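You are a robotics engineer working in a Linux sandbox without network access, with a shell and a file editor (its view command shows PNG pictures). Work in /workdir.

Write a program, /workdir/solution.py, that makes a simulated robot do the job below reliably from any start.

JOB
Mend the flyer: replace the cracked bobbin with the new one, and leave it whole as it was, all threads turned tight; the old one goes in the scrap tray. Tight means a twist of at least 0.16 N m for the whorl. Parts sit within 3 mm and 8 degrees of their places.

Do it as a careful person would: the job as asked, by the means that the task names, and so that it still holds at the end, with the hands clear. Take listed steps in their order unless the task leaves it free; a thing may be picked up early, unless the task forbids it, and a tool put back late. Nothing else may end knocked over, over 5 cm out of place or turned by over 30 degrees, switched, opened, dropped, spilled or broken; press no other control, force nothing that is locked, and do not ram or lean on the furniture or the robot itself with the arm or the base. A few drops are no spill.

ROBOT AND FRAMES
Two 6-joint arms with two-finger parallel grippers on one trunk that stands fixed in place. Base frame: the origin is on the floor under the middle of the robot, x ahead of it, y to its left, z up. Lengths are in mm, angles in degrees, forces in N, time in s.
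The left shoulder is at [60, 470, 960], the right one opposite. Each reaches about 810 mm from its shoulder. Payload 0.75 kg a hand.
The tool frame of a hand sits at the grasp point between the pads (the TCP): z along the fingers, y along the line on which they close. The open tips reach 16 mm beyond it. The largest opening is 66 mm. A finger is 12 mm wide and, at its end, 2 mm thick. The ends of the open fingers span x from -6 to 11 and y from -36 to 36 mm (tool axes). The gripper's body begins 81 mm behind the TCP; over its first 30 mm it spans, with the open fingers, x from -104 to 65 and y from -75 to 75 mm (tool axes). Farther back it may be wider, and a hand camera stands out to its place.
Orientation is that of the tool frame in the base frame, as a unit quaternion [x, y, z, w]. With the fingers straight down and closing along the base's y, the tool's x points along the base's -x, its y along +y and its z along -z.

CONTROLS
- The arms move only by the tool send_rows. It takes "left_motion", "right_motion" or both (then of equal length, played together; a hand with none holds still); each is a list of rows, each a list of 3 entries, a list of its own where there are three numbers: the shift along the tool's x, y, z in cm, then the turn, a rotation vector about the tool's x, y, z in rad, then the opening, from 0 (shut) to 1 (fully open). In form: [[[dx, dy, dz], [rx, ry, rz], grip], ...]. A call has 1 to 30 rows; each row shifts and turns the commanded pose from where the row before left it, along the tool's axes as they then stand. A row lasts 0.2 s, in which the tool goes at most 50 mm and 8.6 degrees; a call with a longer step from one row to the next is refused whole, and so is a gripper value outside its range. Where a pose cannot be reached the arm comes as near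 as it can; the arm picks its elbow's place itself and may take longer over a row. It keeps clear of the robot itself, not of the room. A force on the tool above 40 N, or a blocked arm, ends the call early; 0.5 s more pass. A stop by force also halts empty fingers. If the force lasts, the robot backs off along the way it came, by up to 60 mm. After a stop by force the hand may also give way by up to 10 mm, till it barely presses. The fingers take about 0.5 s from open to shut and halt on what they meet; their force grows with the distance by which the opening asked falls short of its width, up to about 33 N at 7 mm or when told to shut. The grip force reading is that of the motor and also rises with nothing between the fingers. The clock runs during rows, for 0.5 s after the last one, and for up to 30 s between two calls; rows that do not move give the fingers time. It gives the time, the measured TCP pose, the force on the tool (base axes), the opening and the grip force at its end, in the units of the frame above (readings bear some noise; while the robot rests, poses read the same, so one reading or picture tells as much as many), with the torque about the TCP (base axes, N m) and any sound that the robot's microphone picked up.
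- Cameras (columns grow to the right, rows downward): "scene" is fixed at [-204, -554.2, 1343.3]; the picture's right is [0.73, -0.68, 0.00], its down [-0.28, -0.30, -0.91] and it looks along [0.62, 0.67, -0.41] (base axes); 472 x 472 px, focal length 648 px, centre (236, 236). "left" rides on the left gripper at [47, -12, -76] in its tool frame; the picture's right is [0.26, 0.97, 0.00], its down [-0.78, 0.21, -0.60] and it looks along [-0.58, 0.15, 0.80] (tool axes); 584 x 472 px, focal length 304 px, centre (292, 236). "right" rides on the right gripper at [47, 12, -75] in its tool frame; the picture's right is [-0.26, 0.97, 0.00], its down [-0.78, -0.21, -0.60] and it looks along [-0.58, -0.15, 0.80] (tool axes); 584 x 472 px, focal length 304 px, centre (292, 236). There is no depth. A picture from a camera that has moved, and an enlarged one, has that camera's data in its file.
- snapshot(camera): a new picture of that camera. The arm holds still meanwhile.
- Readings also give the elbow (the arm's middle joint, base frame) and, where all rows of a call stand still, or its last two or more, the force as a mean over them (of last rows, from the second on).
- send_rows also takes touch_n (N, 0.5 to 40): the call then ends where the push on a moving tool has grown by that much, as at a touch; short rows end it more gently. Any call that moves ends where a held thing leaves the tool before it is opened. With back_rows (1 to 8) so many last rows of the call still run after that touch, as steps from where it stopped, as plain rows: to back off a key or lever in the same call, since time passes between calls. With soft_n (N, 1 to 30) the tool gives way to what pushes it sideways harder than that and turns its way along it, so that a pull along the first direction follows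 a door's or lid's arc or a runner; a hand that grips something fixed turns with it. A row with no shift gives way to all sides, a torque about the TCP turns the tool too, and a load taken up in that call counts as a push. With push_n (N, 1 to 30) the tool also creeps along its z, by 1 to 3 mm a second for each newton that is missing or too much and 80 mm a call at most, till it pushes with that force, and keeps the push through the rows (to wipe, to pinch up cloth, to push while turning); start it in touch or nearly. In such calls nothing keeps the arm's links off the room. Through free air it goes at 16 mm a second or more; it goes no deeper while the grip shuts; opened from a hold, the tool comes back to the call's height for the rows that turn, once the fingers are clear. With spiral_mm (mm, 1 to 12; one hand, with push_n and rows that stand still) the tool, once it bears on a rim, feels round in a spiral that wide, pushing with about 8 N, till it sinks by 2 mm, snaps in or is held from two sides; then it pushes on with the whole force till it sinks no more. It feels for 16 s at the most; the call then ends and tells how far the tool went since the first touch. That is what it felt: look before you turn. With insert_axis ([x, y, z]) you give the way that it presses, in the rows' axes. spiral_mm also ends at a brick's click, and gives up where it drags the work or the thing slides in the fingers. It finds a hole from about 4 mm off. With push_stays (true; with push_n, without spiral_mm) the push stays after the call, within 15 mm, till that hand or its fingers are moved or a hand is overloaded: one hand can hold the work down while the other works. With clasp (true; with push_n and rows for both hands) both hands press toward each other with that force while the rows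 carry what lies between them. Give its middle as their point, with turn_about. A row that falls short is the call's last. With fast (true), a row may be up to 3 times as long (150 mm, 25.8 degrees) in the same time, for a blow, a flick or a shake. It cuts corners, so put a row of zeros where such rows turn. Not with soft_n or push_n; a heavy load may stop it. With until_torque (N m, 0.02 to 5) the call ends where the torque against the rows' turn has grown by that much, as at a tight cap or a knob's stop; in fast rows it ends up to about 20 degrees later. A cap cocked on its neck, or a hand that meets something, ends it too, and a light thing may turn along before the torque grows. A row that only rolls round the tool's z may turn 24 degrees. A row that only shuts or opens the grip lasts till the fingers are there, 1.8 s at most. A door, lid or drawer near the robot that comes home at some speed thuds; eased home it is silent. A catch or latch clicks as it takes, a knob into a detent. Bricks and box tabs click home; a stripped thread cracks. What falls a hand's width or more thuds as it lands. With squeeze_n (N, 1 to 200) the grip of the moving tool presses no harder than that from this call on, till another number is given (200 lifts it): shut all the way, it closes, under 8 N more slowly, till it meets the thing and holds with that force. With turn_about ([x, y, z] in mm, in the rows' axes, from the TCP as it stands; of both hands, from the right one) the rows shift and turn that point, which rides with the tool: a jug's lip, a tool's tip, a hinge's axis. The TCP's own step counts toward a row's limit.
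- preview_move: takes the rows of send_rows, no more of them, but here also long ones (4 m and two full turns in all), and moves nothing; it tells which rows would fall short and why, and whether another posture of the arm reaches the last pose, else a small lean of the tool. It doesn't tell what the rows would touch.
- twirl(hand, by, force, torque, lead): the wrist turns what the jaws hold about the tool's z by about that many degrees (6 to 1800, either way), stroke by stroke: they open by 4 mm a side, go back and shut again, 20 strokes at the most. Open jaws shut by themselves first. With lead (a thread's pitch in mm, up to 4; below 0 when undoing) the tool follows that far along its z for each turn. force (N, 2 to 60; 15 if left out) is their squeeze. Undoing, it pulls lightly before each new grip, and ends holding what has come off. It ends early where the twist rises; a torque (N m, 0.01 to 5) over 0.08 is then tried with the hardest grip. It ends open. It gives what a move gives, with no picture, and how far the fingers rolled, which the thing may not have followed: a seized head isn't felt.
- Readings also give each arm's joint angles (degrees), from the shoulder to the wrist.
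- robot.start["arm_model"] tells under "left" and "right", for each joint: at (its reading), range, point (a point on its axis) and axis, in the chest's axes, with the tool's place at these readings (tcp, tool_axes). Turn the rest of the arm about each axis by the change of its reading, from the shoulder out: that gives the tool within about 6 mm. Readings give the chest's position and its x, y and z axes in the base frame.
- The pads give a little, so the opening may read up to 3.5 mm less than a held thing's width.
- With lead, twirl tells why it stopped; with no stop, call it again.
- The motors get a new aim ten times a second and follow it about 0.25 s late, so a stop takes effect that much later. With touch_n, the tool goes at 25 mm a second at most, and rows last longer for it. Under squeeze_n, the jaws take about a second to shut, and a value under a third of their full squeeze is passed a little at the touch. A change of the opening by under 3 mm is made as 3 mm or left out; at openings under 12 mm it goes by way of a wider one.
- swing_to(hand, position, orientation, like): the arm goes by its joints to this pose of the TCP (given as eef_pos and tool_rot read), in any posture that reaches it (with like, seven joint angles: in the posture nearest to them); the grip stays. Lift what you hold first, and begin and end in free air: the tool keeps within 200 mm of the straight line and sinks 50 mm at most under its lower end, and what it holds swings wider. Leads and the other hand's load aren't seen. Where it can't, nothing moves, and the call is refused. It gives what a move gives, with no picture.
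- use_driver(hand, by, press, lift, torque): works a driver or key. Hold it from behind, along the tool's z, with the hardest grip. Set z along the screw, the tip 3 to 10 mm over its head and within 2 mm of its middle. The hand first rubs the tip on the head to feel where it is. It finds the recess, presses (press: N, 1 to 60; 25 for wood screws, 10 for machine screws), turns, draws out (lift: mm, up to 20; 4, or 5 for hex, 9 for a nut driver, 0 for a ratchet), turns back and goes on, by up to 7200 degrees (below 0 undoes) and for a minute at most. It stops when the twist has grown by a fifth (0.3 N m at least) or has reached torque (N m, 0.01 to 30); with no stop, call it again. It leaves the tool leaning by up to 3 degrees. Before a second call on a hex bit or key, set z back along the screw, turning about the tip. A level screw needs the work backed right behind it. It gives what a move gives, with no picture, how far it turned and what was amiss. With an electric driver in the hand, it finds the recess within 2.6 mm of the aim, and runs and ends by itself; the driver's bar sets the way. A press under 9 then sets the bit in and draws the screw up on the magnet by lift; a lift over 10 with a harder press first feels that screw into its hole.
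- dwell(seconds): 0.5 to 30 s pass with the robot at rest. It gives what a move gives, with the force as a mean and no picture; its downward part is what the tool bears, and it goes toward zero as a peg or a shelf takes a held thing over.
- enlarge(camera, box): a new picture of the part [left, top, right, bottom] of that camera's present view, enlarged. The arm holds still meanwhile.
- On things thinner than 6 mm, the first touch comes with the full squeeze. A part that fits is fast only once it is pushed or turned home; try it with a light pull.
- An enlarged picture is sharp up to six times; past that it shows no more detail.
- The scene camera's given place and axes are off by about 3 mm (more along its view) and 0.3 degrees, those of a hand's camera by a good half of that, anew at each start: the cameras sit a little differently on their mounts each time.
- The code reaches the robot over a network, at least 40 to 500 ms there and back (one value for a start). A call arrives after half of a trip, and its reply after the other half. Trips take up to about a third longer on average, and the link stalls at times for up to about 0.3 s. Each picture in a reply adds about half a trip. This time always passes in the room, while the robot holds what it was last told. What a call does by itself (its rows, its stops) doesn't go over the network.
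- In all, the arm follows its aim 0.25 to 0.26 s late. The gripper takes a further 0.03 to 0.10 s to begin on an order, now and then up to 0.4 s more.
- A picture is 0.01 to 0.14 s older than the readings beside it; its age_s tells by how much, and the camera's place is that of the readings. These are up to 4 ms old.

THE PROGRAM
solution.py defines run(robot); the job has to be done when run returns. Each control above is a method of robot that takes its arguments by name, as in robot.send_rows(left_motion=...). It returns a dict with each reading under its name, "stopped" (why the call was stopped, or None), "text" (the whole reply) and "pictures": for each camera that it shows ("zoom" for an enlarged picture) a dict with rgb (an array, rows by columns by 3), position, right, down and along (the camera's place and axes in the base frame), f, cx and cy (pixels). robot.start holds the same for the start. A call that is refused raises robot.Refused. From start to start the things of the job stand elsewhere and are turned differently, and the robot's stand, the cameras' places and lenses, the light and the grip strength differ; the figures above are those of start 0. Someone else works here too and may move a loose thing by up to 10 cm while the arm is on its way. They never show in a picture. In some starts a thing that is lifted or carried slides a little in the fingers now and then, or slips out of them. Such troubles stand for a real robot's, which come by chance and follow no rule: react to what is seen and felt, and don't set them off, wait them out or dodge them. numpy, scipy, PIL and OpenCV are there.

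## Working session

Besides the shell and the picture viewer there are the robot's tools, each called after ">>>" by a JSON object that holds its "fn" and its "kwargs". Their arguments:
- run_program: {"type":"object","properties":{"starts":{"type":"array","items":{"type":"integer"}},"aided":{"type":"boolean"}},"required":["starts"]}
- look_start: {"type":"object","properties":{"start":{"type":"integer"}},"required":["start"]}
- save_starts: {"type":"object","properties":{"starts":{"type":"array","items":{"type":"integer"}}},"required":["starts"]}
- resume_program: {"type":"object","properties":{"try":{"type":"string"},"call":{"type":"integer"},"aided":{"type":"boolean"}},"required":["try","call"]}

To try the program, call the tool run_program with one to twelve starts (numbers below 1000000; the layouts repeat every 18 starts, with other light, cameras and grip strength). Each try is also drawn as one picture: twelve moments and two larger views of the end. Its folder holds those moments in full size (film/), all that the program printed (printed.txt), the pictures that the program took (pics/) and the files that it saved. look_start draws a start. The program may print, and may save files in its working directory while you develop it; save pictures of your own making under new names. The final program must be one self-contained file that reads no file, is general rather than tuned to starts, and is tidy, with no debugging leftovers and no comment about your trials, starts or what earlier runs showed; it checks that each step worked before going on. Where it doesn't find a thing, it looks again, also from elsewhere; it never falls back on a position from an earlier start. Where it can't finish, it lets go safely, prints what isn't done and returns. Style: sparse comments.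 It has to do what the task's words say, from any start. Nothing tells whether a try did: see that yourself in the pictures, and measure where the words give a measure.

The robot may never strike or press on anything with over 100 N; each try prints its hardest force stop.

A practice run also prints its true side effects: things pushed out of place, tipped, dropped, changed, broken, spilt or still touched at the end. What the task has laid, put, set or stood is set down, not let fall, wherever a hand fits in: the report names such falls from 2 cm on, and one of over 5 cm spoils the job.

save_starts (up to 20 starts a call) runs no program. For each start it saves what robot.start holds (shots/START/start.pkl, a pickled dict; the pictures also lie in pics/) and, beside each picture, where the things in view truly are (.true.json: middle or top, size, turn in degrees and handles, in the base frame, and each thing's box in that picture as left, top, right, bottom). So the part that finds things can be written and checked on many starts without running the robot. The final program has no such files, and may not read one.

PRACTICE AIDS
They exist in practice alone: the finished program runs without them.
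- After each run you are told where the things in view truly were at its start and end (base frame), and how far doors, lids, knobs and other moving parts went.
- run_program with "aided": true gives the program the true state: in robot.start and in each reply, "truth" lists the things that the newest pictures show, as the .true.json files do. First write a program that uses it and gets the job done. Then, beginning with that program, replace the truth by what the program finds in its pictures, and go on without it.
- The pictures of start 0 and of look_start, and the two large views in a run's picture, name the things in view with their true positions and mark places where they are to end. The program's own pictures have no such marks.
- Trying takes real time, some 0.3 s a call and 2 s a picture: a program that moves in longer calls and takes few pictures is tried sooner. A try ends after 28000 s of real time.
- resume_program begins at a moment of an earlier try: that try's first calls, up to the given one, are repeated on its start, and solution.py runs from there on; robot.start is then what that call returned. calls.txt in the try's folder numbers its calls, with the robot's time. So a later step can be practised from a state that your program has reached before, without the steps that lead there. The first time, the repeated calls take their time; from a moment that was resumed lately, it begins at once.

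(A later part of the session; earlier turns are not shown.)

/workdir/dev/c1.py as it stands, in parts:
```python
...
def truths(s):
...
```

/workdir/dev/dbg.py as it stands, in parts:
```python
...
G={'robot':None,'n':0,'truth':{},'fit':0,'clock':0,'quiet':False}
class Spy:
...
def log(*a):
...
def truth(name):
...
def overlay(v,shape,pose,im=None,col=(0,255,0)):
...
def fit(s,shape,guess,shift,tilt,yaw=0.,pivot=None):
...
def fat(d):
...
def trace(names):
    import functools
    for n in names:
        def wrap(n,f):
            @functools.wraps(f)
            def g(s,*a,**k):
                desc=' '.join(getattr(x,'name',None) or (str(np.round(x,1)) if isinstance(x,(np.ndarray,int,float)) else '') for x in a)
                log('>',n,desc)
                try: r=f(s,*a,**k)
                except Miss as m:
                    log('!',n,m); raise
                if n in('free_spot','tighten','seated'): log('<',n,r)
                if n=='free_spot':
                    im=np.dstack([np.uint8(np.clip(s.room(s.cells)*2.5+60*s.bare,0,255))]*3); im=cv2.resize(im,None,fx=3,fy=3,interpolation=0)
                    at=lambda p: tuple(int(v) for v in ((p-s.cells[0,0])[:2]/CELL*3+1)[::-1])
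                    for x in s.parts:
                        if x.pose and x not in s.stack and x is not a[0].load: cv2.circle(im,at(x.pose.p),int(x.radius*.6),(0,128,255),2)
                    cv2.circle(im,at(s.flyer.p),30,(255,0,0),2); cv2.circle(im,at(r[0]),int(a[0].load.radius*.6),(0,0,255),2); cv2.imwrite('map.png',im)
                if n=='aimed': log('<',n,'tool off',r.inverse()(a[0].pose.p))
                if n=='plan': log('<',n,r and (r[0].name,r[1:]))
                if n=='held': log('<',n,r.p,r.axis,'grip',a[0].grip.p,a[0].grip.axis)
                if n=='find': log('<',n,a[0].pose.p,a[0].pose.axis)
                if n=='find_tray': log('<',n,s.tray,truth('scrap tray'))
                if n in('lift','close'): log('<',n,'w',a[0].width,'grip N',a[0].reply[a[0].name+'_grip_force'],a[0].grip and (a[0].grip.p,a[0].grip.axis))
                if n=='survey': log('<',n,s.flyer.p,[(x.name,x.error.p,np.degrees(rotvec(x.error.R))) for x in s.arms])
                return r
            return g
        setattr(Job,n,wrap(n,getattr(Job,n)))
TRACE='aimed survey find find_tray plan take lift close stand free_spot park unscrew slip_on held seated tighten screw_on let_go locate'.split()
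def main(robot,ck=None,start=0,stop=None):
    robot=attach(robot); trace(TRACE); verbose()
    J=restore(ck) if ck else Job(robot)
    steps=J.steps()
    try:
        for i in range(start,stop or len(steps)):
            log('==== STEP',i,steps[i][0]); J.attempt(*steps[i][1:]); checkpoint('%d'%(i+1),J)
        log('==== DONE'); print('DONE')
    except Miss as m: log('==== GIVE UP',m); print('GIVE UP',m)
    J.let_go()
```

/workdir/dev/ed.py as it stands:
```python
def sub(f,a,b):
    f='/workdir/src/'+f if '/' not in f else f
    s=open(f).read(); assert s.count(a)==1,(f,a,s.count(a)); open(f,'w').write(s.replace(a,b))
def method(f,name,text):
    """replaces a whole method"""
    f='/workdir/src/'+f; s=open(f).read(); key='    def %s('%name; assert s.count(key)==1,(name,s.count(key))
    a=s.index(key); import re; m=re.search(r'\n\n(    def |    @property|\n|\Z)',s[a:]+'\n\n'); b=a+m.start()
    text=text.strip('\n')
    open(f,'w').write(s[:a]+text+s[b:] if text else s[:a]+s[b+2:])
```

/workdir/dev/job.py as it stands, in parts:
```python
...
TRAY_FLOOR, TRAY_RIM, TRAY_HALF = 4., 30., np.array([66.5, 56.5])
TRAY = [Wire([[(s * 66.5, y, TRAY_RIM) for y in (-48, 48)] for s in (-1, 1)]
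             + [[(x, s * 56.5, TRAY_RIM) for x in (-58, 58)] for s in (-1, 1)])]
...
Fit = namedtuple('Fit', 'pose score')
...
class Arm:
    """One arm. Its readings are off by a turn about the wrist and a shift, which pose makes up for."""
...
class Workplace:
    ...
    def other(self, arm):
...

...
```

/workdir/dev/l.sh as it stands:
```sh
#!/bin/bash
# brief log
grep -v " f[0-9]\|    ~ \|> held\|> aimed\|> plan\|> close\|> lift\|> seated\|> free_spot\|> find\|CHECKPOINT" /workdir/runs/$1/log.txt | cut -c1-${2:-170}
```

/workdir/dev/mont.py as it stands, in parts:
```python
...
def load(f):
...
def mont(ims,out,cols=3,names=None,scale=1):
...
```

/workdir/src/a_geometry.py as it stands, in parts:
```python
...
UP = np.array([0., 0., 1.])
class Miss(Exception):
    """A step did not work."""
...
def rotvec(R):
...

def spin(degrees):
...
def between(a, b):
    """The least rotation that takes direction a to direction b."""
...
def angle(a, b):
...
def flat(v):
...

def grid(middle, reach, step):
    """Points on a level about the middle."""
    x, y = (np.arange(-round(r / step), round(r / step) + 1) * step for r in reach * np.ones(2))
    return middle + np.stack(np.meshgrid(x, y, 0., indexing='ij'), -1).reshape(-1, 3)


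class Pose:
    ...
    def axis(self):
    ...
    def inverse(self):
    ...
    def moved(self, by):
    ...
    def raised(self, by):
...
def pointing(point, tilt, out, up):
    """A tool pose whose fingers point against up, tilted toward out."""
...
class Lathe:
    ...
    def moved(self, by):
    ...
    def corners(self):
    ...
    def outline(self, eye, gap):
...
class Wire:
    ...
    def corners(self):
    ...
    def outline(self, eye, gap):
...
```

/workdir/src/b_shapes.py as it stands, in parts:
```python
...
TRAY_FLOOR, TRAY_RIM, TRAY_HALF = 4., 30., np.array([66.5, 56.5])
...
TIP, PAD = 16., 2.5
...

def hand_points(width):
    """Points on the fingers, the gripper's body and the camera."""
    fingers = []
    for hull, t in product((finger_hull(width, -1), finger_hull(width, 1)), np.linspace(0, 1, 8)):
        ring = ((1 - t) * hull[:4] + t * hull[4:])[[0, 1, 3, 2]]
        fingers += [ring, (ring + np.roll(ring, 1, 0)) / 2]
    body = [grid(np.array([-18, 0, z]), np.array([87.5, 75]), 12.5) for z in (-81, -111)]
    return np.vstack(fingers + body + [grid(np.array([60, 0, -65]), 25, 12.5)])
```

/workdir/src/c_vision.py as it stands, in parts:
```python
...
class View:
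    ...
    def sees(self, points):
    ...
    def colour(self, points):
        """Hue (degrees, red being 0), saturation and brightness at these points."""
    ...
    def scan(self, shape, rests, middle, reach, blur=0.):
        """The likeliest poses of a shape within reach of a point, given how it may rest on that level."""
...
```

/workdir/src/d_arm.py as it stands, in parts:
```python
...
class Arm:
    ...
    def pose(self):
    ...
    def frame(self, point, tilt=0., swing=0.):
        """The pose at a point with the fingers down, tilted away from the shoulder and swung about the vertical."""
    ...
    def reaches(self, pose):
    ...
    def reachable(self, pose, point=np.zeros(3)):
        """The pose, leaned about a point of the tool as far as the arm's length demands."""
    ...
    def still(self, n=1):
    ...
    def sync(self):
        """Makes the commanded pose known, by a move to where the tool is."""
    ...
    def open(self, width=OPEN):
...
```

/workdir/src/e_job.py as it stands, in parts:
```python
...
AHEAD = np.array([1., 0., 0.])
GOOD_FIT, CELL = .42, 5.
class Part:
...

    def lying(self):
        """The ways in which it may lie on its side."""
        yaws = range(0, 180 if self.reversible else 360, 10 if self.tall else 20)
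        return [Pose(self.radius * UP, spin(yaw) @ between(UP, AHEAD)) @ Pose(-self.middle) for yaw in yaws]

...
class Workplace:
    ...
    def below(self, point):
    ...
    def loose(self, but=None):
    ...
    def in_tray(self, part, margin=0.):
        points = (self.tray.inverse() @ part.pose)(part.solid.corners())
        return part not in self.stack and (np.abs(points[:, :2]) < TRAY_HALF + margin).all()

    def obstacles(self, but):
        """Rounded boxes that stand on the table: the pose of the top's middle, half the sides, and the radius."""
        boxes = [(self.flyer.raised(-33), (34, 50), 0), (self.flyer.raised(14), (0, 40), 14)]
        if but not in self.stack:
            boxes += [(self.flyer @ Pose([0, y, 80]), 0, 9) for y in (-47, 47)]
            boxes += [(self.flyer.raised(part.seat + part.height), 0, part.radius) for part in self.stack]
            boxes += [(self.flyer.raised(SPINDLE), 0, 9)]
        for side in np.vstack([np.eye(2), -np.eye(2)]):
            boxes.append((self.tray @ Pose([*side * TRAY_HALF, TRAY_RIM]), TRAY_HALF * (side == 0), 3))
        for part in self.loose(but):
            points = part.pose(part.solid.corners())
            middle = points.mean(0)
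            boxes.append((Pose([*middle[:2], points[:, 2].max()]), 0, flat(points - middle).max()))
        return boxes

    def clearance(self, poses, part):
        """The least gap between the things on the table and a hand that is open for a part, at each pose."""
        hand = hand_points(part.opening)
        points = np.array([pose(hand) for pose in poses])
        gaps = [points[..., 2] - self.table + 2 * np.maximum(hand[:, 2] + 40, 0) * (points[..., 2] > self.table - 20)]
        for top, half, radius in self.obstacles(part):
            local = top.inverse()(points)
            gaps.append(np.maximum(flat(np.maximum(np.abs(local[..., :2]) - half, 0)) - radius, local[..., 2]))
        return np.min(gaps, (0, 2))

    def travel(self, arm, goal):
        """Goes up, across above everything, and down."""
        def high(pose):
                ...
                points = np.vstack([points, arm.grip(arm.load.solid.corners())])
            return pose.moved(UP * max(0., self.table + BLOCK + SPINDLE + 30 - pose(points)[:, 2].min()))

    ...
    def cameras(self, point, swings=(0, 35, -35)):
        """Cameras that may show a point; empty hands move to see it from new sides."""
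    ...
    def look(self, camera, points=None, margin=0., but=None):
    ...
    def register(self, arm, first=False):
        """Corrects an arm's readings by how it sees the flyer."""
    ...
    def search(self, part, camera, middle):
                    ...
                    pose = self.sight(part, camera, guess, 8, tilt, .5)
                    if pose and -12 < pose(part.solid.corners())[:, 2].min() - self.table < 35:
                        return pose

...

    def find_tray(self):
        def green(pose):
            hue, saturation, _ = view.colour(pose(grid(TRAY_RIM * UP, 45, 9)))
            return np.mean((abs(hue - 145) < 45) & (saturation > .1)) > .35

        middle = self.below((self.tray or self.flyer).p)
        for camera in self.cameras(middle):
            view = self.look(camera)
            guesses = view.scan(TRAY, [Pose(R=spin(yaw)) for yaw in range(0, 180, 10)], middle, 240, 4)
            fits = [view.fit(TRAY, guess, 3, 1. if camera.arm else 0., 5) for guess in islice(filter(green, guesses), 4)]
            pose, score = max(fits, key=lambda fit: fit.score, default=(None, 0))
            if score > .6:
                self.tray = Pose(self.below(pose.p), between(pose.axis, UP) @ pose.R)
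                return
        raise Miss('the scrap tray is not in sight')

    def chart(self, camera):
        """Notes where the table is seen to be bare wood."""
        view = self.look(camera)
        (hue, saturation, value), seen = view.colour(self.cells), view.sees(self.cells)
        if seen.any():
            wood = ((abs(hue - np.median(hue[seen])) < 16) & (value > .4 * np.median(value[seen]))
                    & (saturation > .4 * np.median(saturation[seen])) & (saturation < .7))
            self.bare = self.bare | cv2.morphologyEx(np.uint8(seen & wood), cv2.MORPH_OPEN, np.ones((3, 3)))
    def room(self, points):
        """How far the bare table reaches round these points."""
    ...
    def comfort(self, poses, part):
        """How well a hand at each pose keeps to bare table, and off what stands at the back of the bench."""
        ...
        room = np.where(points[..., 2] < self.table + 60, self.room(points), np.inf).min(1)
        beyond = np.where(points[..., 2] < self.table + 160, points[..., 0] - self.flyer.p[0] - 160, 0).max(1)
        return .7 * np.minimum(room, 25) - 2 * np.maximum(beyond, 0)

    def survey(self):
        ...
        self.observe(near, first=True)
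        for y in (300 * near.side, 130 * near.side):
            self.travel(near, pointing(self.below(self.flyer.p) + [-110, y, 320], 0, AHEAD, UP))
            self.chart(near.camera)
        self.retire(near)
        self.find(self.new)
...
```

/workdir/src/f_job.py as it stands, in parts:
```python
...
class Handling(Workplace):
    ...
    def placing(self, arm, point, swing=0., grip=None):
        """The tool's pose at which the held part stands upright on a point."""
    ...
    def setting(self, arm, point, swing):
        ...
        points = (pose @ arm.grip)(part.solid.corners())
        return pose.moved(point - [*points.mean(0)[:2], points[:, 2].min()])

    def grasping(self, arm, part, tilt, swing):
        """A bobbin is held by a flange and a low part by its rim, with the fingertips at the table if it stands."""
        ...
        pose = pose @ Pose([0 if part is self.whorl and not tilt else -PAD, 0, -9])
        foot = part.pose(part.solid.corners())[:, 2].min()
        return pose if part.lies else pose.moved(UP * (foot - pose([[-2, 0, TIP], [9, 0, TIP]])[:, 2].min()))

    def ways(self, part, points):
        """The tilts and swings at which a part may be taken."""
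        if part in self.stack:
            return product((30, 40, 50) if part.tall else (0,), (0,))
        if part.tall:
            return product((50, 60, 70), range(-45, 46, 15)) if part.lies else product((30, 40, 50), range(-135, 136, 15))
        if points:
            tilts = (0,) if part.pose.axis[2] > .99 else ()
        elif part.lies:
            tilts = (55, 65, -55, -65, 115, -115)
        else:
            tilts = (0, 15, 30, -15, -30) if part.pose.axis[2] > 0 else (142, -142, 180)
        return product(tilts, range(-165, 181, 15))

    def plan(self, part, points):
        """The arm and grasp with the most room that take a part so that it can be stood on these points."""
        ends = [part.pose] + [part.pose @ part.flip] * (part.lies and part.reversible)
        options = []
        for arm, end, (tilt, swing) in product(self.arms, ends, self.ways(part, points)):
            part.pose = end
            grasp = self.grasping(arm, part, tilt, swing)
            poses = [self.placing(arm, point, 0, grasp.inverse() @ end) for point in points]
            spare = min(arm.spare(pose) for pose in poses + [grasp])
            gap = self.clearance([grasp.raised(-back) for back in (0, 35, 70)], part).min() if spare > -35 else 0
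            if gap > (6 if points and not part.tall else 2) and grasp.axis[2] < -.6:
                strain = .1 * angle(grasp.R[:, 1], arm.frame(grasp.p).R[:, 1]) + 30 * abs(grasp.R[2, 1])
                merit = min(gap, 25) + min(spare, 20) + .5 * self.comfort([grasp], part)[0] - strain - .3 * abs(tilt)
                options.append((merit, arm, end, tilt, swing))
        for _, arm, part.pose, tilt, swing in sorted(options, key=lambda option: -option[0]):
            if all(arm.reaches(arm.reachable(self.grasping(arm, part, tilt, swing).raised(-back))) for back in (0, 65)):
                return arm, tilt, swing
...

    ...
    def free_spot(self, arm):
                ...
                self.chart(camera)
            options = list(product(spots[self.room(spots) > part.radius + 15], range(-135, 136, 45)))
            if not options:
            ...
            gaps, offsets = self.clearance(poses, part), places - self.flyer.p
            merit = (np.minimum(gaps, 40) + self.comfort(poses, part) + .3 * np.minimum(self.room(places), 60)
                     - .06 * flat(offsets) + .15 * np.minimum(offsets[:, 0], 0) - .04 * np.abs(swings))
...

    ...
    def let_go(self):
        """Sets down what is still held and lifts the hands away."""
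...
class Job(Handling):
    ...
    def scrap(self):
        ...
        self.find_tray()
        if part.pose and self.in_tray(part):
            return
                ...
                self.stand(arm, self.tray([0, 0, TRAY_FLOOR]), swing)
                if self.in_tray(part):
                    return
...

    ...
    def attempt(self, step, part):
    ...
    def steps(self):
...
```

```bash
cd /workdir && cat > /tmp/e3.py <<'E'
import sys; sys.path.insert(0,'dev')
from ed import *
method('e_job.py','clearance','''
    def clearance(self, poses, part):
        """The least gap between the things on the table and a hand that is open for a part, at each pose."""
        hand = hand_points(part.opening)
        points = np.array([pose(hand) for pose in poses])
        gaps = [np.where(hand[:, 2] < -45, points[..., 2] - self.table, np.inf)]
        for top, half, radius in self.obstacles(part):
            local = top.inverse()(points)
            gaps.append(np.maximum(flat(np.maximum(np.abs(local[..., :2]) - half, 0)) - radius, local[..., 2]))
        return np.min(gaps, (0, 2))
''')
sub('e_job.py','''    def lying(self):''','''    def points(self):
        return self.pose(self.solid.corners())

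    def lying(self):''')
sub('e_job.py','''        points = (self.tray.inverse() @ part.pose)(part.solid.corners())
        return part not in self.stack and (np.abs(points[:, :2]) < TRAY_HALF + margin).all()''','''        return part in self.loose() and (np.abs(self.tray.inverse()(part.points())[:, :2]) < TRAY_HALF + margin).all()''')
sub('e_job.py','''            points = part.pose(part.solid.corners())
            middle = points.mean(0)
            boxes.append((Pose([*middle[:2], points[:, 2].max()]), 0, flat(points - middle).max()))''','''            points, middle = part.points(), part.pose(part.middle)
            boxes.append((Pose([*middle[:2], points[:, 2].max()]), 0, flat(points - middle).max()))''')
sub('f_job.py',"if part.pose and self.in_tray(part):","if self.in_tray(part):")
sub('b_shapes.py','''def hand_points(width):''','''def fingertips(width):
    return np.array([(x, y, TIP) for x in (-2, 9) for y in (-width / 2, width / 2)])


def hand_points(width):''')
sub('f_job.py','''        foot = part.pose(part.solid.corners())[:, 2].min()
        return pose if part.lies else pose.moved(UP * (foot - pose([[-2, 0, TIP], [9, 0, TIP]])[:, 2].min()))''','''        return pose if part.lies else pose.moved(UP * (lowest(part.points()) - lowest(pose(fingertips(0)))))''')
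sub('a_geometry.py','''def grid(middle''','''def lowest(points):
    return points[:, 2].min()


def grid(middle''')
sub('f_job.py',"[*points.mean(0)[:2], points[:, 2].min()]","[*points.mean(0)[:2], lowest(points)]")
sub('e_job.py',"30 - pose(points)[:, 2].min())","30 - lowest(pose(points)))")
sub('e_job.py',"-12 < pose(part.solid.corners())[:, 2].min() - self.table","-12 < lowest(pose(part.solid.corners())) - self.table")
method('f_job.py','ways','''
    def ways(self, part, points):
        """The tilts and swings at which a part may be taken."""
        if part in self.stack:
            return product((30, 40, 50) if part.tall else (0,), (0,))
        if part.tall and part.lies:
            return product((50, 60, 70), range(-30, 31, 15))
        if part.tall:
            return product((30, 40, 50), range(-135, 136, 15))
        if points:
            tilts = (0,) if part.pose.axis[2] > .99 else ()
        elif part.lies:
            tilts = (55, 65, -55, -65, 115, -115)
        else:
            tilts = (0, 15, 30, -15, -30) if part.pose.axis[2] > 0 else (142, -142, 180)
        return product(tilts, range(-165, 181, 15))

    def merit(self, arm, part, points, tilt, swing):
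        """How good a grasp is, if it can be made at all."""
        grasp = self.grasping(arm, part, tilt, swing)
        if grasp.axis[2] > -.6 or lowest(grasp(fingertips(part.opening))) < lowest(part.points()) - 1:
            return None
        poses = [self.placing(arm, point, 0, grasp.inverse() @ part.pose) for point in points]
        spare = min(arm.spare(pose) for pose in poses + [grasp])
        gap = self.clearance([grasp.raised(-back) for back in (0, 35, 70)], part).min()
        if spare < -35 or gap < (6 if points and not part.tall else 2):
            return None
        strain = .1 * angle(grasp.R[:, 1], arm.frame(grasp.p).R[:, 1]) + 30 * abs(grasp.R[2, 1]) + .3 * abs(tilt)
        return min(gap, 25) + min(spare, 20) + .5 * self.comfort([grasp], part)[0] - strain
''')
method('f_job.py','plan','''
    def plan(self, part, points):
        """The best arm and grasp that take a part so that it can be stood on these points."""
        ends, options = [part.pose] + [part.pose @ part.flip] * bool(part.lies and part.reversible), []
        for end, arm, way in product(ends, self.arms, self.ways(part, points)):
            part.pose = end
            merit = self.merit(arm, part, points, *way)
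            if merit is not None:
                options.append((merit, end, arm, way))
        for _, end, arm, way in sorted(options, key=lambda option: -option[0]):
            part.pose = end
            if all(arm.reaches(arm.reachable(self.grasping(arm, part, *way).raised(-back))) for back in (0, 65)):
                return arm, *way
''')
E
python3 /tmp/e3.py; python3 dev/build.py; cd dev; cat > p3.py <<'E'
from c1 import *
class R:
    Refused=Exception
def setup(s):
    r=R(); r.start=pickle.load(open(f'../shots/{s}/start.pkl','rb')); T=truths(s); J=Job(r)
    J.flyer=Pose(np.array(T['cracked bobbin']['centre'])-[0,0,50]); J.tray=Pose(J.below(J.flyer.p+[-15,-165,0]),spin(90)); J.stack=[]
    J.cells=grid(J.below(J.flyer.p)+20*AHEAD,np.array([175,450]),CELL).reshape(71,181,3)
    c=J.cells-J.flyer.p
    J.bare=np.uint8((J.cells[...,0]>295)&(flat(c-[50,-345,0])>50)&(flat(c-[10,-465,0])>50)&~((c[...,1]>255)&(c[...,1]<370)&(c[...,0]>-70))&~((abs(c[...,0]+15)<62)&(abs(c[...,1]+165)<72))&(flat(c)>50))
    return J,T
if __name__=='__main__':
  rng=np.random.default_rng(1)
  for s in (0,4,13):
    J,T=setup(s); print('flyer',J.flyer.p)
    cols=[]
    for name in('bobbin lying','collar up','collar edge','whorl edge','whorl down'):
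        part={'b':J.old,'c':J.collar,'w':J.whorl}[name[0]]; J.stack=[] if part.tall else [J.old]
        for q in J.parts: q.pose=None
        rows=[name.ljust(9)[:12].ljust(12)]
        for y in range(210,-280,-35):
            row=''
            for x in range(-105,176,35):
                p=J.below(J.flyer.p+[x,y,0]); L=part.lying()
                part.pose=(Pose() if 'up' in name else part.flip if 'down' in name else L[rng.integers(len(L))]).moved(p)
                pts=part.points(); loc=J.flyer.inverse()(pts); lt=J.tray.inverse()(pts); ins=(abs(lt[:,:2])<TRAY_HALF-3).all(1); outs=(abs(lt[:,:2])>TRAY_HALF+1).any(1)
                if (abs(loc[:,:2])<[33,49]).all(1).any() or not(ins.all() or outs.all()) or flat(p-J.flyer.p)<40: row+=' '; continue
                c=J.plan(part,[]); row+=c[0].name[0] if c else '.'
            rows.append(row.ljust(12))
        cols.append(rows)
    for r in zip(*cols): print('|'.join(r))
E
time python3 p3.py
```

```text
flyer [430.  60. 838.]
bobbin lying|collar up   |collar edge |whorl edge  |whorl down  
lllllllll   |lllllllll   |lllllllll   |lllllllll   |lllllllll   
lllllllll   |lllllllll   |lllllllll   |lllllllll   |lllllllll   
lll.lllll   |lllllllll   |lllllllll   |lllllllll   |lllllllll   
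lllllllll   |lllllllll   |llll.llll   |lllllllll   |rllllllll   
ll   ..ll   |ll...llll   |lll..l.l.   |ll.l llll   |rl   llll   
l     .ll   |ll   llll   |ll   lll.   |ll   .lll   |ll   llll   
l     ll.   |lr   ..ll   |l.   .l.l   |ll   .lll   |ll   .lll   
l    ll..   |rl   .rl.   |rl   .l..   |ll   ...l   |rr   .rll   
r     l.r   |l....rrr.   |rr......r   |r... ..r.   |lr   .rrr   
      .r.   |l    rrrr   |r    .r.r   |l    ..rr   |l    rrrr   
      rrr   |r rr rrrr   |r rr .rrr   |. .r .rrr   |r r. rrrr   
      .rr   |r rr rrrr   |r rr .rrr   |r rr rrrr   |r rr rrrr   
      rrr   |r .r rrrr   |r .r .rrr   |r .  .rrr   |r    rrrr   
r   . rrr   |r    rrrr   |r....rrrr   |r .  rrrr   |r    rrrr   
flyer [430. 160. 838.]
bobbin lying|collar up   |collar edge |whorl edge  |whorl down  
lllllllll   |lllllllll   |lllllllll   |lllllllll   |lllllllll   
lllllllll   |lllllllll   |lllllllll   |lllllllll   |lllllllll   
lllllllll   |lllllllll   |lllllllll   |lllllllll   |lllllllll   
lllllllll   |lllllllll   |lllllllll   |lllllllll   |lllllllll   
ll  . l..   |ll...llll   |ll..lllll   |ll l llll   |ll   llll   
ll    l.l   |ll   llll   |l.   ll.l   |ll   llll   |ll   llll   
l     lll   |ll   .lll   |ll   ..ll   |ll   ll.l   |rl   llll   
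l     l..   |ll   .lll   |ll   ..ll   |ll   .lll   |ll   .lll   
      ..l   |l....llll   |l.......l   |lr. ..lll   |l.   .lll   
      r..   |l    llll   |l    ..l.   |l    ..ll   |l    llll   
      r.r   |l lr lll.   |l .r ....   |l rl .rr.   |r .r llrl   
      lrr   |r rl rrr.   |. rl .r..   |r .l .lr.   |l rl rrrr   
      r..   |r .r rrrr   |r .. rrr.   |r  . .rrr   |r    rrrr   
 .    rrr   |r    rrrr   |r ..r.rrr   |l    rrrr   |r    lrrr   
flyer [430. -90. 838.]
bobbin lying|collar up   |collar edge |whorl edge  |whorl down  
l.lllllll   |lllllllll   |lllllllll   |lllllllll   |rrlllllll   
lllllll..   |lllllllll   |lllllllll   |lrlllllll   |rllllllll   
llllll.l.   |lllllllll   |rlrll..l.   |lllllllll   |rrlllllll   
llllrlll.   |rlllllll.   |rlllllll.   |rrllllll.   |rllllllll   
l     r..   |rr...llr.   |lll..l...   |lll l.ll.   |ll   lll.   
r     ...   |lr   .rrr   |l.   ....   |rr   .r..   |ll   .lrr   
r    ..r.   |rr   .rrr   |rr   ...r   |rr   .rrr   |lr   .rrr   
rr    rr.   |rr   rrrr   |r.   r.rr   |rl   ..rr   |rr   rrrr   
r     rrr   |r....rrrr   |l....rr.r   |rr.  rrrr   |ll   .rrr   
      rrr   |r    rrrr   |.    .rrr   |r    rrrr   |r    rrrr   
.     rrr   |r rr rrrr   |. rr .rrr   |r rr .rrr   |r .. rrrr   
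  .   rrr   |r rr rrrr   |. rr rrrr   |. .r .rrr   |r rr rrrr   
      rrr   |r .r rrrr   |r .. rrrr   |r .  rrrr   |r    rrrr   
r     rrr   |r    rrrr   |r .  rrrr   |r    rrrr   |r    rrrr   
real	4m39.320s
user	4m38.614s
sys	0m0.116s
```

```bash
cd /workdir && python3 - <<'E'
import sys; sys.path.insert(0,'dev')
from ed import *
D='/workdir/dev/dbg.py'
sub(D,"log('<',n,s.tray,truth('scrap tray'))","log('<',n,s.tray.p,'yaw %.0f'%np.degrees(rotvec(s.tray.R)[2]),truth('scrap tray'))")
sub(D,"if n=='find': log('<',n,a[0].pose.p,a[0].pose.axis)","if n in('find','stand'):\n                    x=a[0] if n=='find' else held; log('<',n,x.pose(x.middle),x.pose.axis,truth({'collar':'leather collar'}.get(x.name,x.name)))\n                if n=='comes_free': log('<',n,r,'rose %.1f'%(a[0].pose.p[2]-z0),'undone %.0f'%s.undone)\n                if n=='assist': log('<',n,r,s.other(a[0]).error.p)")
sub(D,"                try: r=f(s,*a,**k)","                if a and isinstance(a[0],Arm): held=a[0].load; z0=a[0].pose.p[2]\n                try: r=f(s,*a,**k)")
sub(D,"TRACE='aimed","TRACE='comes_free assist aimed")
sub(D,"setattr(Job,n,wrap(n,getattr(Job,n)))","setattr(Job,n,wrap(n,getattr(Job,n)))\n    if 'DEV' not in G: G['DEV']=1")
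E
cat > dev/s.sh <<'E'
#!/bin/bash
# one-line summaries
for d in /workdir/runs/$1_start*; do echo "== $(basename $d): $(tail -1 $d/printed.txt | cut -c1-150)"; grep -h "^\[[0-9]* [0-9]*s\] ! \|held thing\|DROP" $d/log.txt | awk '{k=$0; sub(/^\[[^]]*\] ! [a-z_]* /,"",k); if(k!=p) print; p=k}' | cut -c1-130 | head -${2:-8}; done
E
chmod +x dev/s.sh; cat solution.py
```

```text
import sys; sys.path.insert(0,'/workdir/dev')
import dbg
def run(robot):
    dbg.main(robot)
```

>>> {"fn": "run_program", "kwargs": {"starts": [0,13,1,6], "aided": true}}

```text
start 0: the program ran to its end; ended at 457 s after 268 calls; force stops 0; side effects: none; picture: runs/030_start0/film.png
truly, at the start (base frame, mm): new bobbin middle [338.0, 13.0, 830.0], turned 169.0 degrees; leather collar middle [430.0, 60.0, 945.0], turned -90.0 degrees; whorl middle [430.0, 60.0, 963.0], turned -90.0 degrees; cracked bobbin middle [430.0, 60.0, 888.0], turned -90.0 degrees; scrap tray inside top [415.0, -105.0, 784.0], turned -90.0 degrees; scrap tray middle [415.0, -105.0, 795.0], turned -90.0 degrees; cake of yarn middle [480.0, -285.0, 807.0], turned -90.0 degrees; woven place mat middle [510.0, 374.0, 781.0], its own corners [[661.0, 318.0, 781.0], [660.0, 320.0, 783.0], [363.0, 322.0, 783.0], [361.0, 321.0, 781.0]], 52% lying open
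truly, at the end (base frame, mm): new bobbin middle [430.0, 61.0, 888.0], turned 134.0 degrees; leather collar middle [429.0, 60.0, 945.0], turned -73.0 degrees; whorl middle [430.0, 60.0, 963.0], turned 74.0 degrees; cracked bobbin middle [414.0, -108.0, 834.0], turned -74.0 degrees
truly, parts that move: yarn winder crank turns from 0 (shut) to 360 (open) degrees: 0 at the start, 0 to 0 on the way, 0 at the end; fifth handwork table drawer slides from 0 (shut) to 340 (open) mm: 0 at the start, 0 to 0 on the way, 0 at the end; fourth handwork table drawer slides from 0 (shut) to 340 (open) mm: 0 at the start, 0 to 0 on the way, 0 at the end; third handwork table drawer slides from 0 (shut) to 340 (open) mm: 0 at the start, 0 to 0 on the way, 0 at the end; last handwork table drawer slides from 0 (shut) to 340 (open) mm: 0 at the start, 0 to 0 on the way, 0 at the end
DONE

start 13: the program ran to its end; ended at 470 s after 290 calls; force stops 0; side effects: none; picture: runs/030_start13/film.png
truly, at the start (base frame, mm): new bobbin middle [395.0, -6.0, 830.0], turned 129.0 degrees; leather collar middle [430.0, -90.0, 945.0], turned -90.0 degrees; whorl middle [430.0, -90.0, 963.0], turned -90.0 degrees; cracked bobbin middle [430.0, -90.0, 888.0], turned -90.0 degrees; scrap tray inside top [415.0, -255.0, 784.0], turned -90.0 degrees; scrap tray middle [415.0, -255.0, 795.0], turned -90.0 degrees; cake of yarn middle [480.0, -435.0, 807.0], turned -90.0 degrees; yarn winder crank middle [650.0, -315.0, 882.0], turned to 0.0 degrees (shut 0.0, open 360.0); woven place mat middle [510.0, 224.0, 781.0], its own corners [[661.0, 168.0, 781.0], [660.0, 170.0, 783.0], [363.0, 172.0, 783.0], [361.0, 171.0, 781.0]], 52% lying open; cake of yarn middle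 [440.0, -555.0, 807.0], turned -90.0 degrees
truly, at the end (base frame, mm): new bobbin middle [429.0, -90.0, 888.0], turned 114.0 degrees; leather collar middle [430.0, -90.0, 945.0], turned -49.0 degrees; whorl middle [430.0, -90.0, 963.0], turned -104.0 degrees; cracked bobbin middle [411.0, -258.0, 834.0], turned -106.0 degrees; scrap tray inside top [415.0, -255.0, 784.0], turned -90.0 degrees
truly, parts that move: yarn winder crank turns from 0 (shut) to 360 (open) degrees: 0 at the start, 0 to 0 on the way, 0 at the end; fourth handwork table drawer slides from 0 (shut) to 340 (open) mm: 0 at the start, 0 to 0 on the way, 0 at the end; fifth handwork table drawer slides from 0 (shut) to 340 (open) mm: 0 at the start, 0 to 0 on the way, 0 at the end; last handwork table drawer slides from 0 (shut) to 340 (open) mm: 0 at the start, 0 to 0 on the way, 0 at the end
DONE

start 1: the program ran to its end; ended at 520 s after 272 calls; force stops 0; side effects: none; picture: runs/030_start1/film.png
truly, at the start (base frame, mm): new bobbin middle [494.0, 233.0, 830.0], turned 164.0 degrees; leather collar middle [430.0, 60.0, 945.0], turned -90.0 degrees; whorl middle [430.0, 60.0, 963.0], turned -90.0 degrees; cracked bobbin middle [430.0, 60.0, 888.0], turned -90.0 degrees; scrap tray inside top [415.0, -105.0, 784.0], turned -90.0 degrees; scrap tray middle [415.0, -105.0, 795.0], turned -90.0 degrees; cake of yarn middle [480.0, -285.0, 807.0], turned -90.0 degrees
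truly, at the end (base frame, mm): new bobbin middle [430.0, 60.0, 888.0], turned 140.0 degrees; leather collar middle [430.0, 59.0, 945.0], turned 88.0 degrees; whorl middle [430.0, 60.0, 963.0], turned -35.0 degrees; cracked bobbin middle [407.0, -109.0, 834.0], turned -76.0 degrees; scrap tray inside top [415.0, -105.0, 784.0], turned -90.0 degrees
truly, parts that move: yarn winder crank turns from 0 (shut) to 360 (open) degrees: 0 at the start, 0 to 0 on the way, 0 at the end; fifth handwork table drawer slides from 0 (shut) to 340 (open) mm: 0 at the start, 0 to 0 on the way, 0 at the end; fourth handwork table drawer slides from 0 (shut) to 340 (open) mm: 0 at the start, 0 to 0 on the way, 0 at the end; third handwork table drawer slides from 0 (shut) to 340 (open) mm: 0 at the start, 0 to 0 on the way, 0 at the end; last handwork table drawer slides from 0 (shut) to 340 (open) mm: 0 at the start, 0 to 0 on the way, 0 at the end
DONE

start 6: the program ran to its end; ended at 447 s after 268 calls; force stops 0; side effects: none; picture: runs/030_start6/film.png
truly, at the start (base frame, mm): new bobbin middle [578.0, 196.0, 830.0], turned 30.0 degrees; leather collar middle [430.0, 60.0, 945.0], turned -90.0 degrees; whorl middle [430.0, 60.0, 963.0], turned -90.0 degrees; cracked bobbin middle [430.0, 60.0, 888.0], turned -90.0 degrees; scrap tray inside top [415.0, -105.0, 784.0], turned -90.0 degrees; scrap tray middle [415.0, -105.0, 795.0], turned -90.0 degrees; cake of yarn middle [480.0, -285.0, 807.0], turned -90.0 degrees; woven place mat middle [510.0, 374.0, 781.0], its own corners [[661.0, 318.0, 781.0], [660.0, 320.0, 783.0], [363.0, 322.0, 783.0], [361.0, 321.0, 781.0]], 52% lying open
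truly, at the end (base frame, mm): new bobbin middle [430.0, 60.0, 888.0], turned -17.0 degrees; leather collar middle [430.0, 60.0, 945.0], turned 91.0 degrees; whorl middle [430.0, 60.0, 963.0], turned 141.0 degrees; cracked bobbin middle [412.0, -109.0, 834.0], turned -76.0 degrees; scrap tray inside top [415.0, -105.0, 784.0], turned -90.0 degrees
truly, parts that move: yarn winder crank turns from 0 (shut) to 360 (open) degrees: 0 at the start, 0 to 0 on the way, 0 at the end; fifth handwork table drawer slides from 0 (shut) to 340 (open) mm: 0 at the start, 0 to 0 on the way, 0 at the end; fourth handwork table drawer slides from 0 (shut) to 340 (open) mm: 0 at the start, 0 to 0 on the way, 0 at the end; third handwork table drawer slides from 0 (shut) to 340 (open) mm: 0 at the start, 0 to 0 on the way, 0 at the end; last handwork table drawer slides from 0 (shut) to 340 (open) mm: 0 at the start, 0 to 0 on the way, 0 at the end
DONE
```

```bash
cd /workdir; dev/s.sh 030; grep -h "< comes_free\|< free_spot\|< find_tray\|< tighten\|< assist" runs/030_start{0,13}/log.txt | cut -c1-150; grep -h "< held" runs/030_start{0,13,1,6}/log.txt | awk '{print}' | cut -c1-50 | head -40
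```

```text
== 030_start0: DONE
== 030_start1: DONE
== 030_start13: DONE
== 030_start6: DONE
[23 39s] < find_tray [412.61 -68.66 780.21] yaw 90 ([415.0, -105.0, 795.0], -90.0, 0)
[55 109s] < comes_free True rose 37.7 undone 1595
[57 111s] < free_spot (array([458.96, 240.08, 780.21]), 0)
[80 145s] < free_spot (array([368.96, 225.08, 780.21]), 45)
[93 169s] < find_tray [ 424.88 -104.28  780.21] yaw 90 ([415.0, -105.0, 795.0], -90.0, 0)
[108 200s] < find_tray [ 425.04 -104.02  780.21] yaw 90 ([415.0, -105.0, 795.0], -90.0, 0)
[134 244s] < assist [0.58 0.81 0.  ] [ 7.92  0.94 -0.39]
[259 444s] < tighten 0.273954805764377
[21 32s] < find_tray [ 412.64 -261.65  780.33] yaw 92 ([415.0, -255.0, 795.0], -90.0, 0)
[63 116s] < comes_free True rose 26.0 undone 1614
[65 118s] < free_spot (array([ 481.78, -381.43,  780.33]), 90)
[87 152s] < free_spot (array([ 361.78, -471.43,  780.33]), 45)
[98 168s] < find_tray [ 411.9  -261.67  780.33] yaw 91 ([415.0, -255.0, 795.0], -90.0, 0)
[111 193s] < find_tray [ 411.71 -261.59  780.33] yaw 91 ([415.0, -255.0, 795.0], -90.0, 0)
[137 237s] < assist [0.71 0.71 0.  ] [-2.99 -9.2  -2.3 ]
[281 457s] < tighten 0.26963740178238416
[135 244s] < held [  1.32   0.28 149.32] [-0.01 -0
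[137 247s] < held [ -0.33  -0.72 138.02] [ 0.01 -0
[139 249s] < held [ -0.3    0.54 111.17] [ 0.   -0
[141 252s] < held [ 0.49  0.55 73.04] [ 0.   -0.01
[143 255s] < held [ 0.1   1.07 35.31] [ 0.   -0.01
[146 259s] < held [0.43 1.09 0.45] [ 0.   -0.01  1
[167 289s] < held [  1.39  -0.19 148.46] [-0.03  0
[171 293s] < held [ -0.09   0.25 144.24] [-0.02  0
[174 296s] < held [  0.64  -0.29 113.53] [-0.  0. 
[178 301s] < held [  0.21  -1.14 100.07] [-0.01  0
[199 332s] < held [  0.28   1.42 145.34] [-0.02  0
[204 337s] < held [ -0.07   0.61 137.91] [-0.01  0
[208 341s] < held [  0.02  -0.48 119.48] [-0. -0. 
[138 237s] < held [ -3.2   11.54 159.94] [-0.01 -0
[144 246s] < held [  1.91   0.44 141.87] [-0.01 -0
[148 250s] < held [ -0.28   0.27 138.45] [-0.   -0
[150 253s] < held [  0.08   0.6  113.89] [ 0.   -0
[152 256s] < held [ 0.16  1.03 77.34] [ 0.   -0.01
[154 259s] < held [ 0.31  1.66 40.38] [-0.   -0.01
[156 261s] < held [0.76 1.4  1.99] [-0. -0.  1.] g
[178 294s] < held [ -1.83  -2.3  161.02] [ 0.03 -0
[182 298s] < held [ -0.45   0.27 139.36] [ 0. -0. 
[185 301s] < held [  1.01   0.65 113.51] [0. 0. 1.
[189 305s] < held [ 0.94  0.59 99.99] [-0.  0.  1.
[210 341s] < held [  0.73  -2.53 154.27] [-0.01 -0
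[214 345s] < held [  0.17   0.49 138.28] [0. 0. 1.
[218 349s] < held [  0.39   0.03 119.75] [-0. -0. 
[131 265s] < held [  0.62   0.95 159.65] [-0.02  0
[137 276s] < held [  0.75   0.97 138.49] [ 0.01 -0
[140 280s] < held [  0.28   0.13 138.69] [ 0. -0. 
[142 283s] < held [ -0.79  -0.23 110.38] [-0.   -0
[144 286s] < held [-1.13 -0.49 68.91] [-0.   -0.01
[146 289s] < held [-0.96 -0.33 29.31] [-0.   -0.01
[149 294s] < held [-0.56  0.23  2.41] [-0.   -0.01
[170 330s] < held [ -0.28  -1.14 145.81] [-0.03  0
[174 335s] < held [ -0.23  -0.6  138.7 ] [-0.01  0
[177 339s] < held [  0.98  -0.49 118.26] [-0.    0
[181 344s] < held [  0.86  -0.51 100.07] [-0.02  0
[202 380s] < held [  0.31  -0.18 148.84] [-0.03  0
[206 385s] < held [  0.09  -0.15 141.15] [-0.02  0
```

```bash
cd /workdir && dev/l.sh 030_start13 | sed -n 12,32p; grep " f02[0-9]" runs/030_start0/log.txt | cut -c1-150| head; ls runs/030_start13/f07* runs/030_start0/f02*jpg; python3 dev/mont.py /tmp/m.png 2 1 runs/030_start13/map.png $(ls runs/030_start13/f07*jpg | head -2) $(ls runs/030_start0/f023*jpg | head -1)
```

```text
[60 109s] < close w 43.9 grip N 24.0 None
[61 113s] > comes_free right
[63 116s] < comes_free True rose 26.0 undone 1614
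[65 118s] < lift w 43.9 grip N 23.4 (array([-0.4 , -1.03, 11.98]), array([-0.01,  0.01, -1.  ]))
[65 118s] > park right
[65 118s] < free_spot (array([ 481.78, -381.43,  780.33]), 90)
[67 124s] < find [396.67 -11.43 830.69] [ 0. -0.  1.] ([395.0, -6.0, 830.0], 129.0, 0)
[67 124s] > stand right [ 481.8 -381.4  780.3] 90
[74 134s] < stand [ 482.65 -382.62  790.91] [-0. -0.  1.] ([484.0, -379.0, 790.0], -34.0, 0)
[74 134s] ==== STEP 2 take off the collar
[74 134s] > take collar
[74 134s] < plan ('right', (0, 0))
[78 141s] < aimed tool off [  0.91   0.86 -66.31]
[80 143s] < aimed tool off [ -0.85   0.87 -26.59]
[84 148s] < aimed tool off [ 1.12 -0.19  0.88]
[85 149s] < close w 24.5 grip N 24.5 (array([ 0.15,  0.61, 11.99]), array([-0.  ,  0.01, -1.  ]))
[87 152s] < lift w 24.5 grip N 24.3 (array([ 1.54,  0.27, 15.36]), array([-0.01, -0.  , -1.  ]))
[87 152s] > park right
[87 152s] < free_spot (array([ 361.78, -471.43,  780.33]), 45)
[89 158s] < find [396.67 -11.45 830.68] [ 0. -0.  1.] ([395.0, -6.0, 830.0], 129.0, 0)
[89 158s] > stand right [ 361.8 -471.4  780.3] 45
[20 32s] f020_7 solids 1 score 0.79 p [346.64  12.74 780.48] d [-1.47  0.12  0.28] rot [ 0.07 -0.15 -0.  ]
[21 32s] f021_8 solids 1 score 0.43 p [ 412.62 -100.29  778.74] d [-1.2  -0.37 -1.46] rot [ -0.    -0.   110.13]
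[21 32s] f021_9 solids 1 score 0.39 p [366.24 -92.34 781.68] d [0.49 0.78 1.47] rot [ 0.   -0.   58.34]
[21 32s] f021_10 solids 1 score 0.40 p [362.74 -81.   779.58] d [ 0.39 -1.47 -0.63] rot [ -0.    -0.   148.09]
[21 32s] f021_11 solids 1 score 0.43 p [ 404.27 -104.98  784.53] d [ 4.53 -1.66  4.32] rot [  0.     0.   110.22]
[23 39s] f023_12 solids 1 score 0.47 p [413.08 -60.93 781.02] d [ 0.72 -1.11  0.81] rot [  0.62  -0.38 171.09]
[23 39s] f023_13 solids 1 score 0.47 p [413.87 -62.29 780.45] d [-0.76 -1.3   0.24] rot [  0.4   -0.41 171.66]
[23 39s] f023_14 solids 1 score 0.71 p [412.61 -68.66 785.85] d [ 2.84 -2.8   5.65] rot [ 0.47 -0.5  90.12]
[23 39s] f023_15 solids 1 score 0.68 p [408.21 -91.45 780.02] d [-1.55 -1.26 -0.18] rot [ 0.24  0.18 -0.31]
[27 50s] f027_16 solids 11 score 0.63 p [439.64  60.18 839.31] d [0.68 0.09 1.1 ] rot [-0.   -0.15 -0.71]
runs/030_start0/f020_7.jpg
runs/030_start0/f021_10.jpg
runs/030_start0/f021_11.jpg
runs/030_start0/f021_8.jpg
runs/030_start0/f021_9.jpg
runs/030_start0/f023_12.jpg
runs/030_start0/f023_13.jpg
runs/030_start0/f023_14.jpg
runs/030_start0/f023_15.jpg
runs/030_start0/f027_16.jpg
runs/030_start0/f029_17.jpg
runs/030_start13/f074_17.fit
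runs/030_start13/f074_17.jpg
runs/030_start13/f078_18.fit
runs/030_start13/f078_18.jpg
```

View /tmp/m.png

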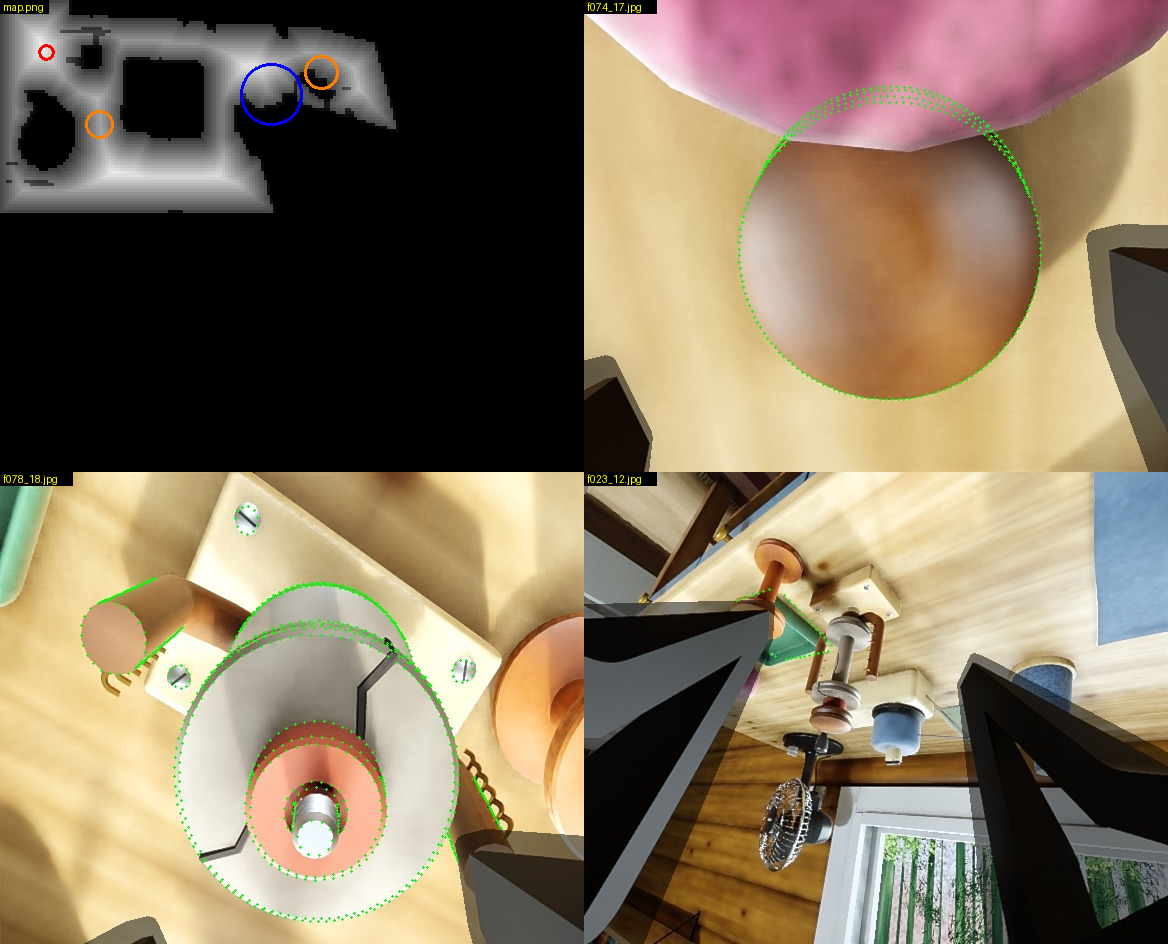

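```bash
cd /workdir/dev && cat > t2.py <<'E'
from c1 import *
import mont
d=pickle.load(open('../runs/030_start0/f021_8.fit','rb')); v=fat(d['view'])
middle=np.array([439,60,780.2])
rests=[Pose(R=spin(yaw)) for yaw in range(0,180,10)]
for blur in (2,4,6):
    t=time.time(); g=v.scan(TRAY,rests,middle,240,blur); print(blur,'%.1f'%(time.time()-t),[(tuple(x.p[:2].round().tolist()),round(np.degrees(rotvec(x.R)[2]))) for x in g[:6]])
f=v.fit(TRAY,Pose([424,-104,780.2],spin(90)),3,0,5); print(f.score,f.pose.p)
mont.mont([overlay(v,TRAY,f.pose),overlay(v,TRAY,d['fit'].pose)],'/tmp/m.png',2)
E
python3 t2.py
```

```text
2 3.6 [((411.0, 331.0), 0), ((563.0, 330.0), 0), ((559.0, 329.0), 0), ((547.0, -165.0), 110), ((403.0, 333.0), 10), ((563.0, 330.0), 170)]
4 1.4 [((411.0, 332.0), 0), ((402.0, 332.0), 10), ((559.0, 330.0), 0), ((557.0, 329.0), 0), ((399.0, 331.0), 0), ((399.0, 331.0), 10)]
6 0.5 [((422.0, 20.0), 150), ((421.0, 18.0), 150), ((342.0, 54.0), 90), ((399.0, -3.0), 50), ((416.0, 3.0), 140), ((546.0, -164.0), 110)]
0.4470530636270277 [ 423.81 -105.59  778.47]
```

View /tmp/m.png

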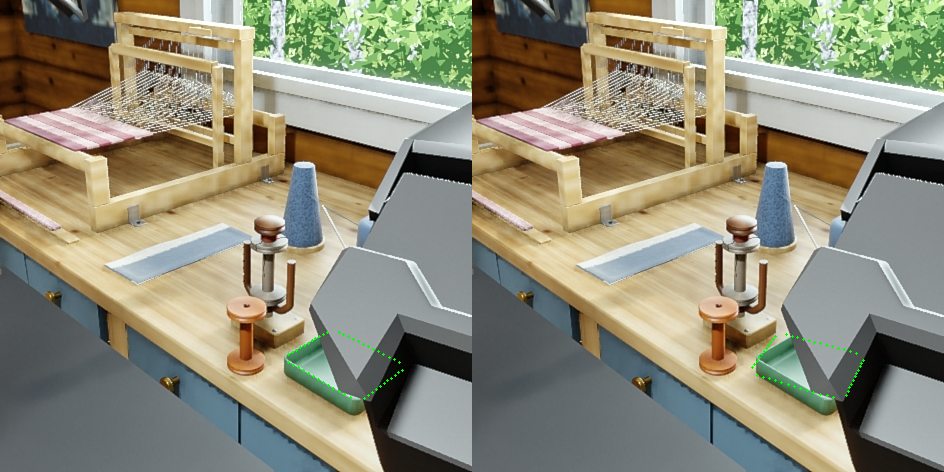

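```bash
cd /workdir && cat > /tmp/e4.py <<'E'
import sys; sys.path.insert(0,'dev')
from ed import *
method('e_job.py','find_tray','''
    def find_tray(self):
        def green(pose):
            hue, saturation, _ = view.colour(pose(grid(TRAY_RIM * UP, 45, 9)))
            return np.mean((abs(hue - 145) < 45) & (saturation > .1)) > .3

        def rated(guess):
            pose, score = view.fit(TRAY, guess, 4, 1. if camera.arm else 0., 5)
            return Fit(pose, score * view.sees(pose(TRAY[0].outline(view.eye, 5)[0])).mean())

        middle = self.below((self.tray or self.flyer).p)
        for camera in self.cameras(middle):
            view = self.look(camera)
            if self.tray and green(self.tray) and rated(self.tray).score > .4:
                return
            guesses = view.scan(TRAY, [Pose(R=spin(yaw)) for yaw in range(0, 180, 10)], middle, 240, 4)
            fits = [rated(guess) for guess in islice(filter(green, guesses), 5)]
            pose, score = max(fits, key=lambda fit: fit.score, default=(None, 0))
            if score > .6:
                self.tray = Pose(self.below(pose.p), between(pose.axis, UP) @ pose.R)
                return
        raise Miss('the scrap tray is not in sight')
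''')
sub('e_job.py','''        for y in (300 * near.side, 130 * near.side):
            self.travel(near, pointing(self.below(self.flyer.p) + [-110, y, 320], 0, AHEAD, UP))
            self.chart(near.camera)
''','''        for aside in (110, 280):
            self.travel(near, pointing(self.below(self.flyer.p) + [-60, aside * near.side, 320], 0, AHEAD, UP))
            if aside < 200:
                with suppress(Miss):
                    self.register(near)
            self.chart(near.camera)
''')
sub('e_job.py',"self.flyer.p[0] - 160","self.flyer.p[0] - 172")
sub('f_job.py',"self.room(spots) > part.radius + 15","self.room(spots) > part.radius + 20")
sub('f_job.py',".3 * np.minimum(self.room(places), 60)",".4 * np.minimum(self.room(places), 60)")
D='/workdir/dev/dbg.py'
sub(D,"def main(robot,ck=None,start=0,stop=None):","""def dropper(seed,lo=3,hi=35):
    \"\"\"practice only: lets the held part fall after some moving rows\"\"\"
    rng=np.random.default_rng(seed); _play=Arm.play
    def play(s,rows,**o):
        if G.get('drop') is not None and s.load and s.opening==0 and not o:
            moving=[i for i,r in enumerate(rows) if np.linalg.norm(r[0])>.3]
            if len(moving)>G['drop']:
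                k=moving[G['drop']]; G['drop']=None; w=min(1.,(s.width+7)/66)
                _play(s,rows[:k]+[[r[0],r[1],w] for r in rows[k:k+3]]); s.sync(); log('DROP',s.load.name,'at',(s.pose@s.grip).p)
                _play(s,s.still(6)); raise Miss('dropped for practice')
            G['drop']-=len(moving)
        return _play(s,rows,**o)
    Arm.play=play
    return lambda: G.__setitem__('drop',int(rng.integers(lo,hi)))
def main(robot,ck=None,start=0,stop=None,drops=(),seed=0,span=(3,22)):""")
sub(D,"    steps=J.steps()\n","    steps=J.steps(); arm_drop=dropper(seed+int(abs(robot.start['left_eef_pos'][0])*10),*span)\n")
sub(D,"log('==== STEP',i,steps[i][0]); ","G['drop']=None; i in drops and arm_drop(); log('==== STEP',i,steps[i][0]); ")
sub(D,"    J.let_go()","    G['drop']=None\n    try: J.attempt(J.let_go,None)\n    except Miss as m: print('NOT CLEAR',m)")
E
python3 /tmp/e4.py; python3 dev/build.py; sed -i 's/dbg.main(robot)/dbg.main(robot,drops=(1,2,3,4,5,6))/' solution.py; cat solution.py
```

```text
import sys; sys.path.insert(0,'/workdir/dev')
import dbg
def run(robot):
    dbg.main(robot,drops=(1,2,3,4,5,6))
```

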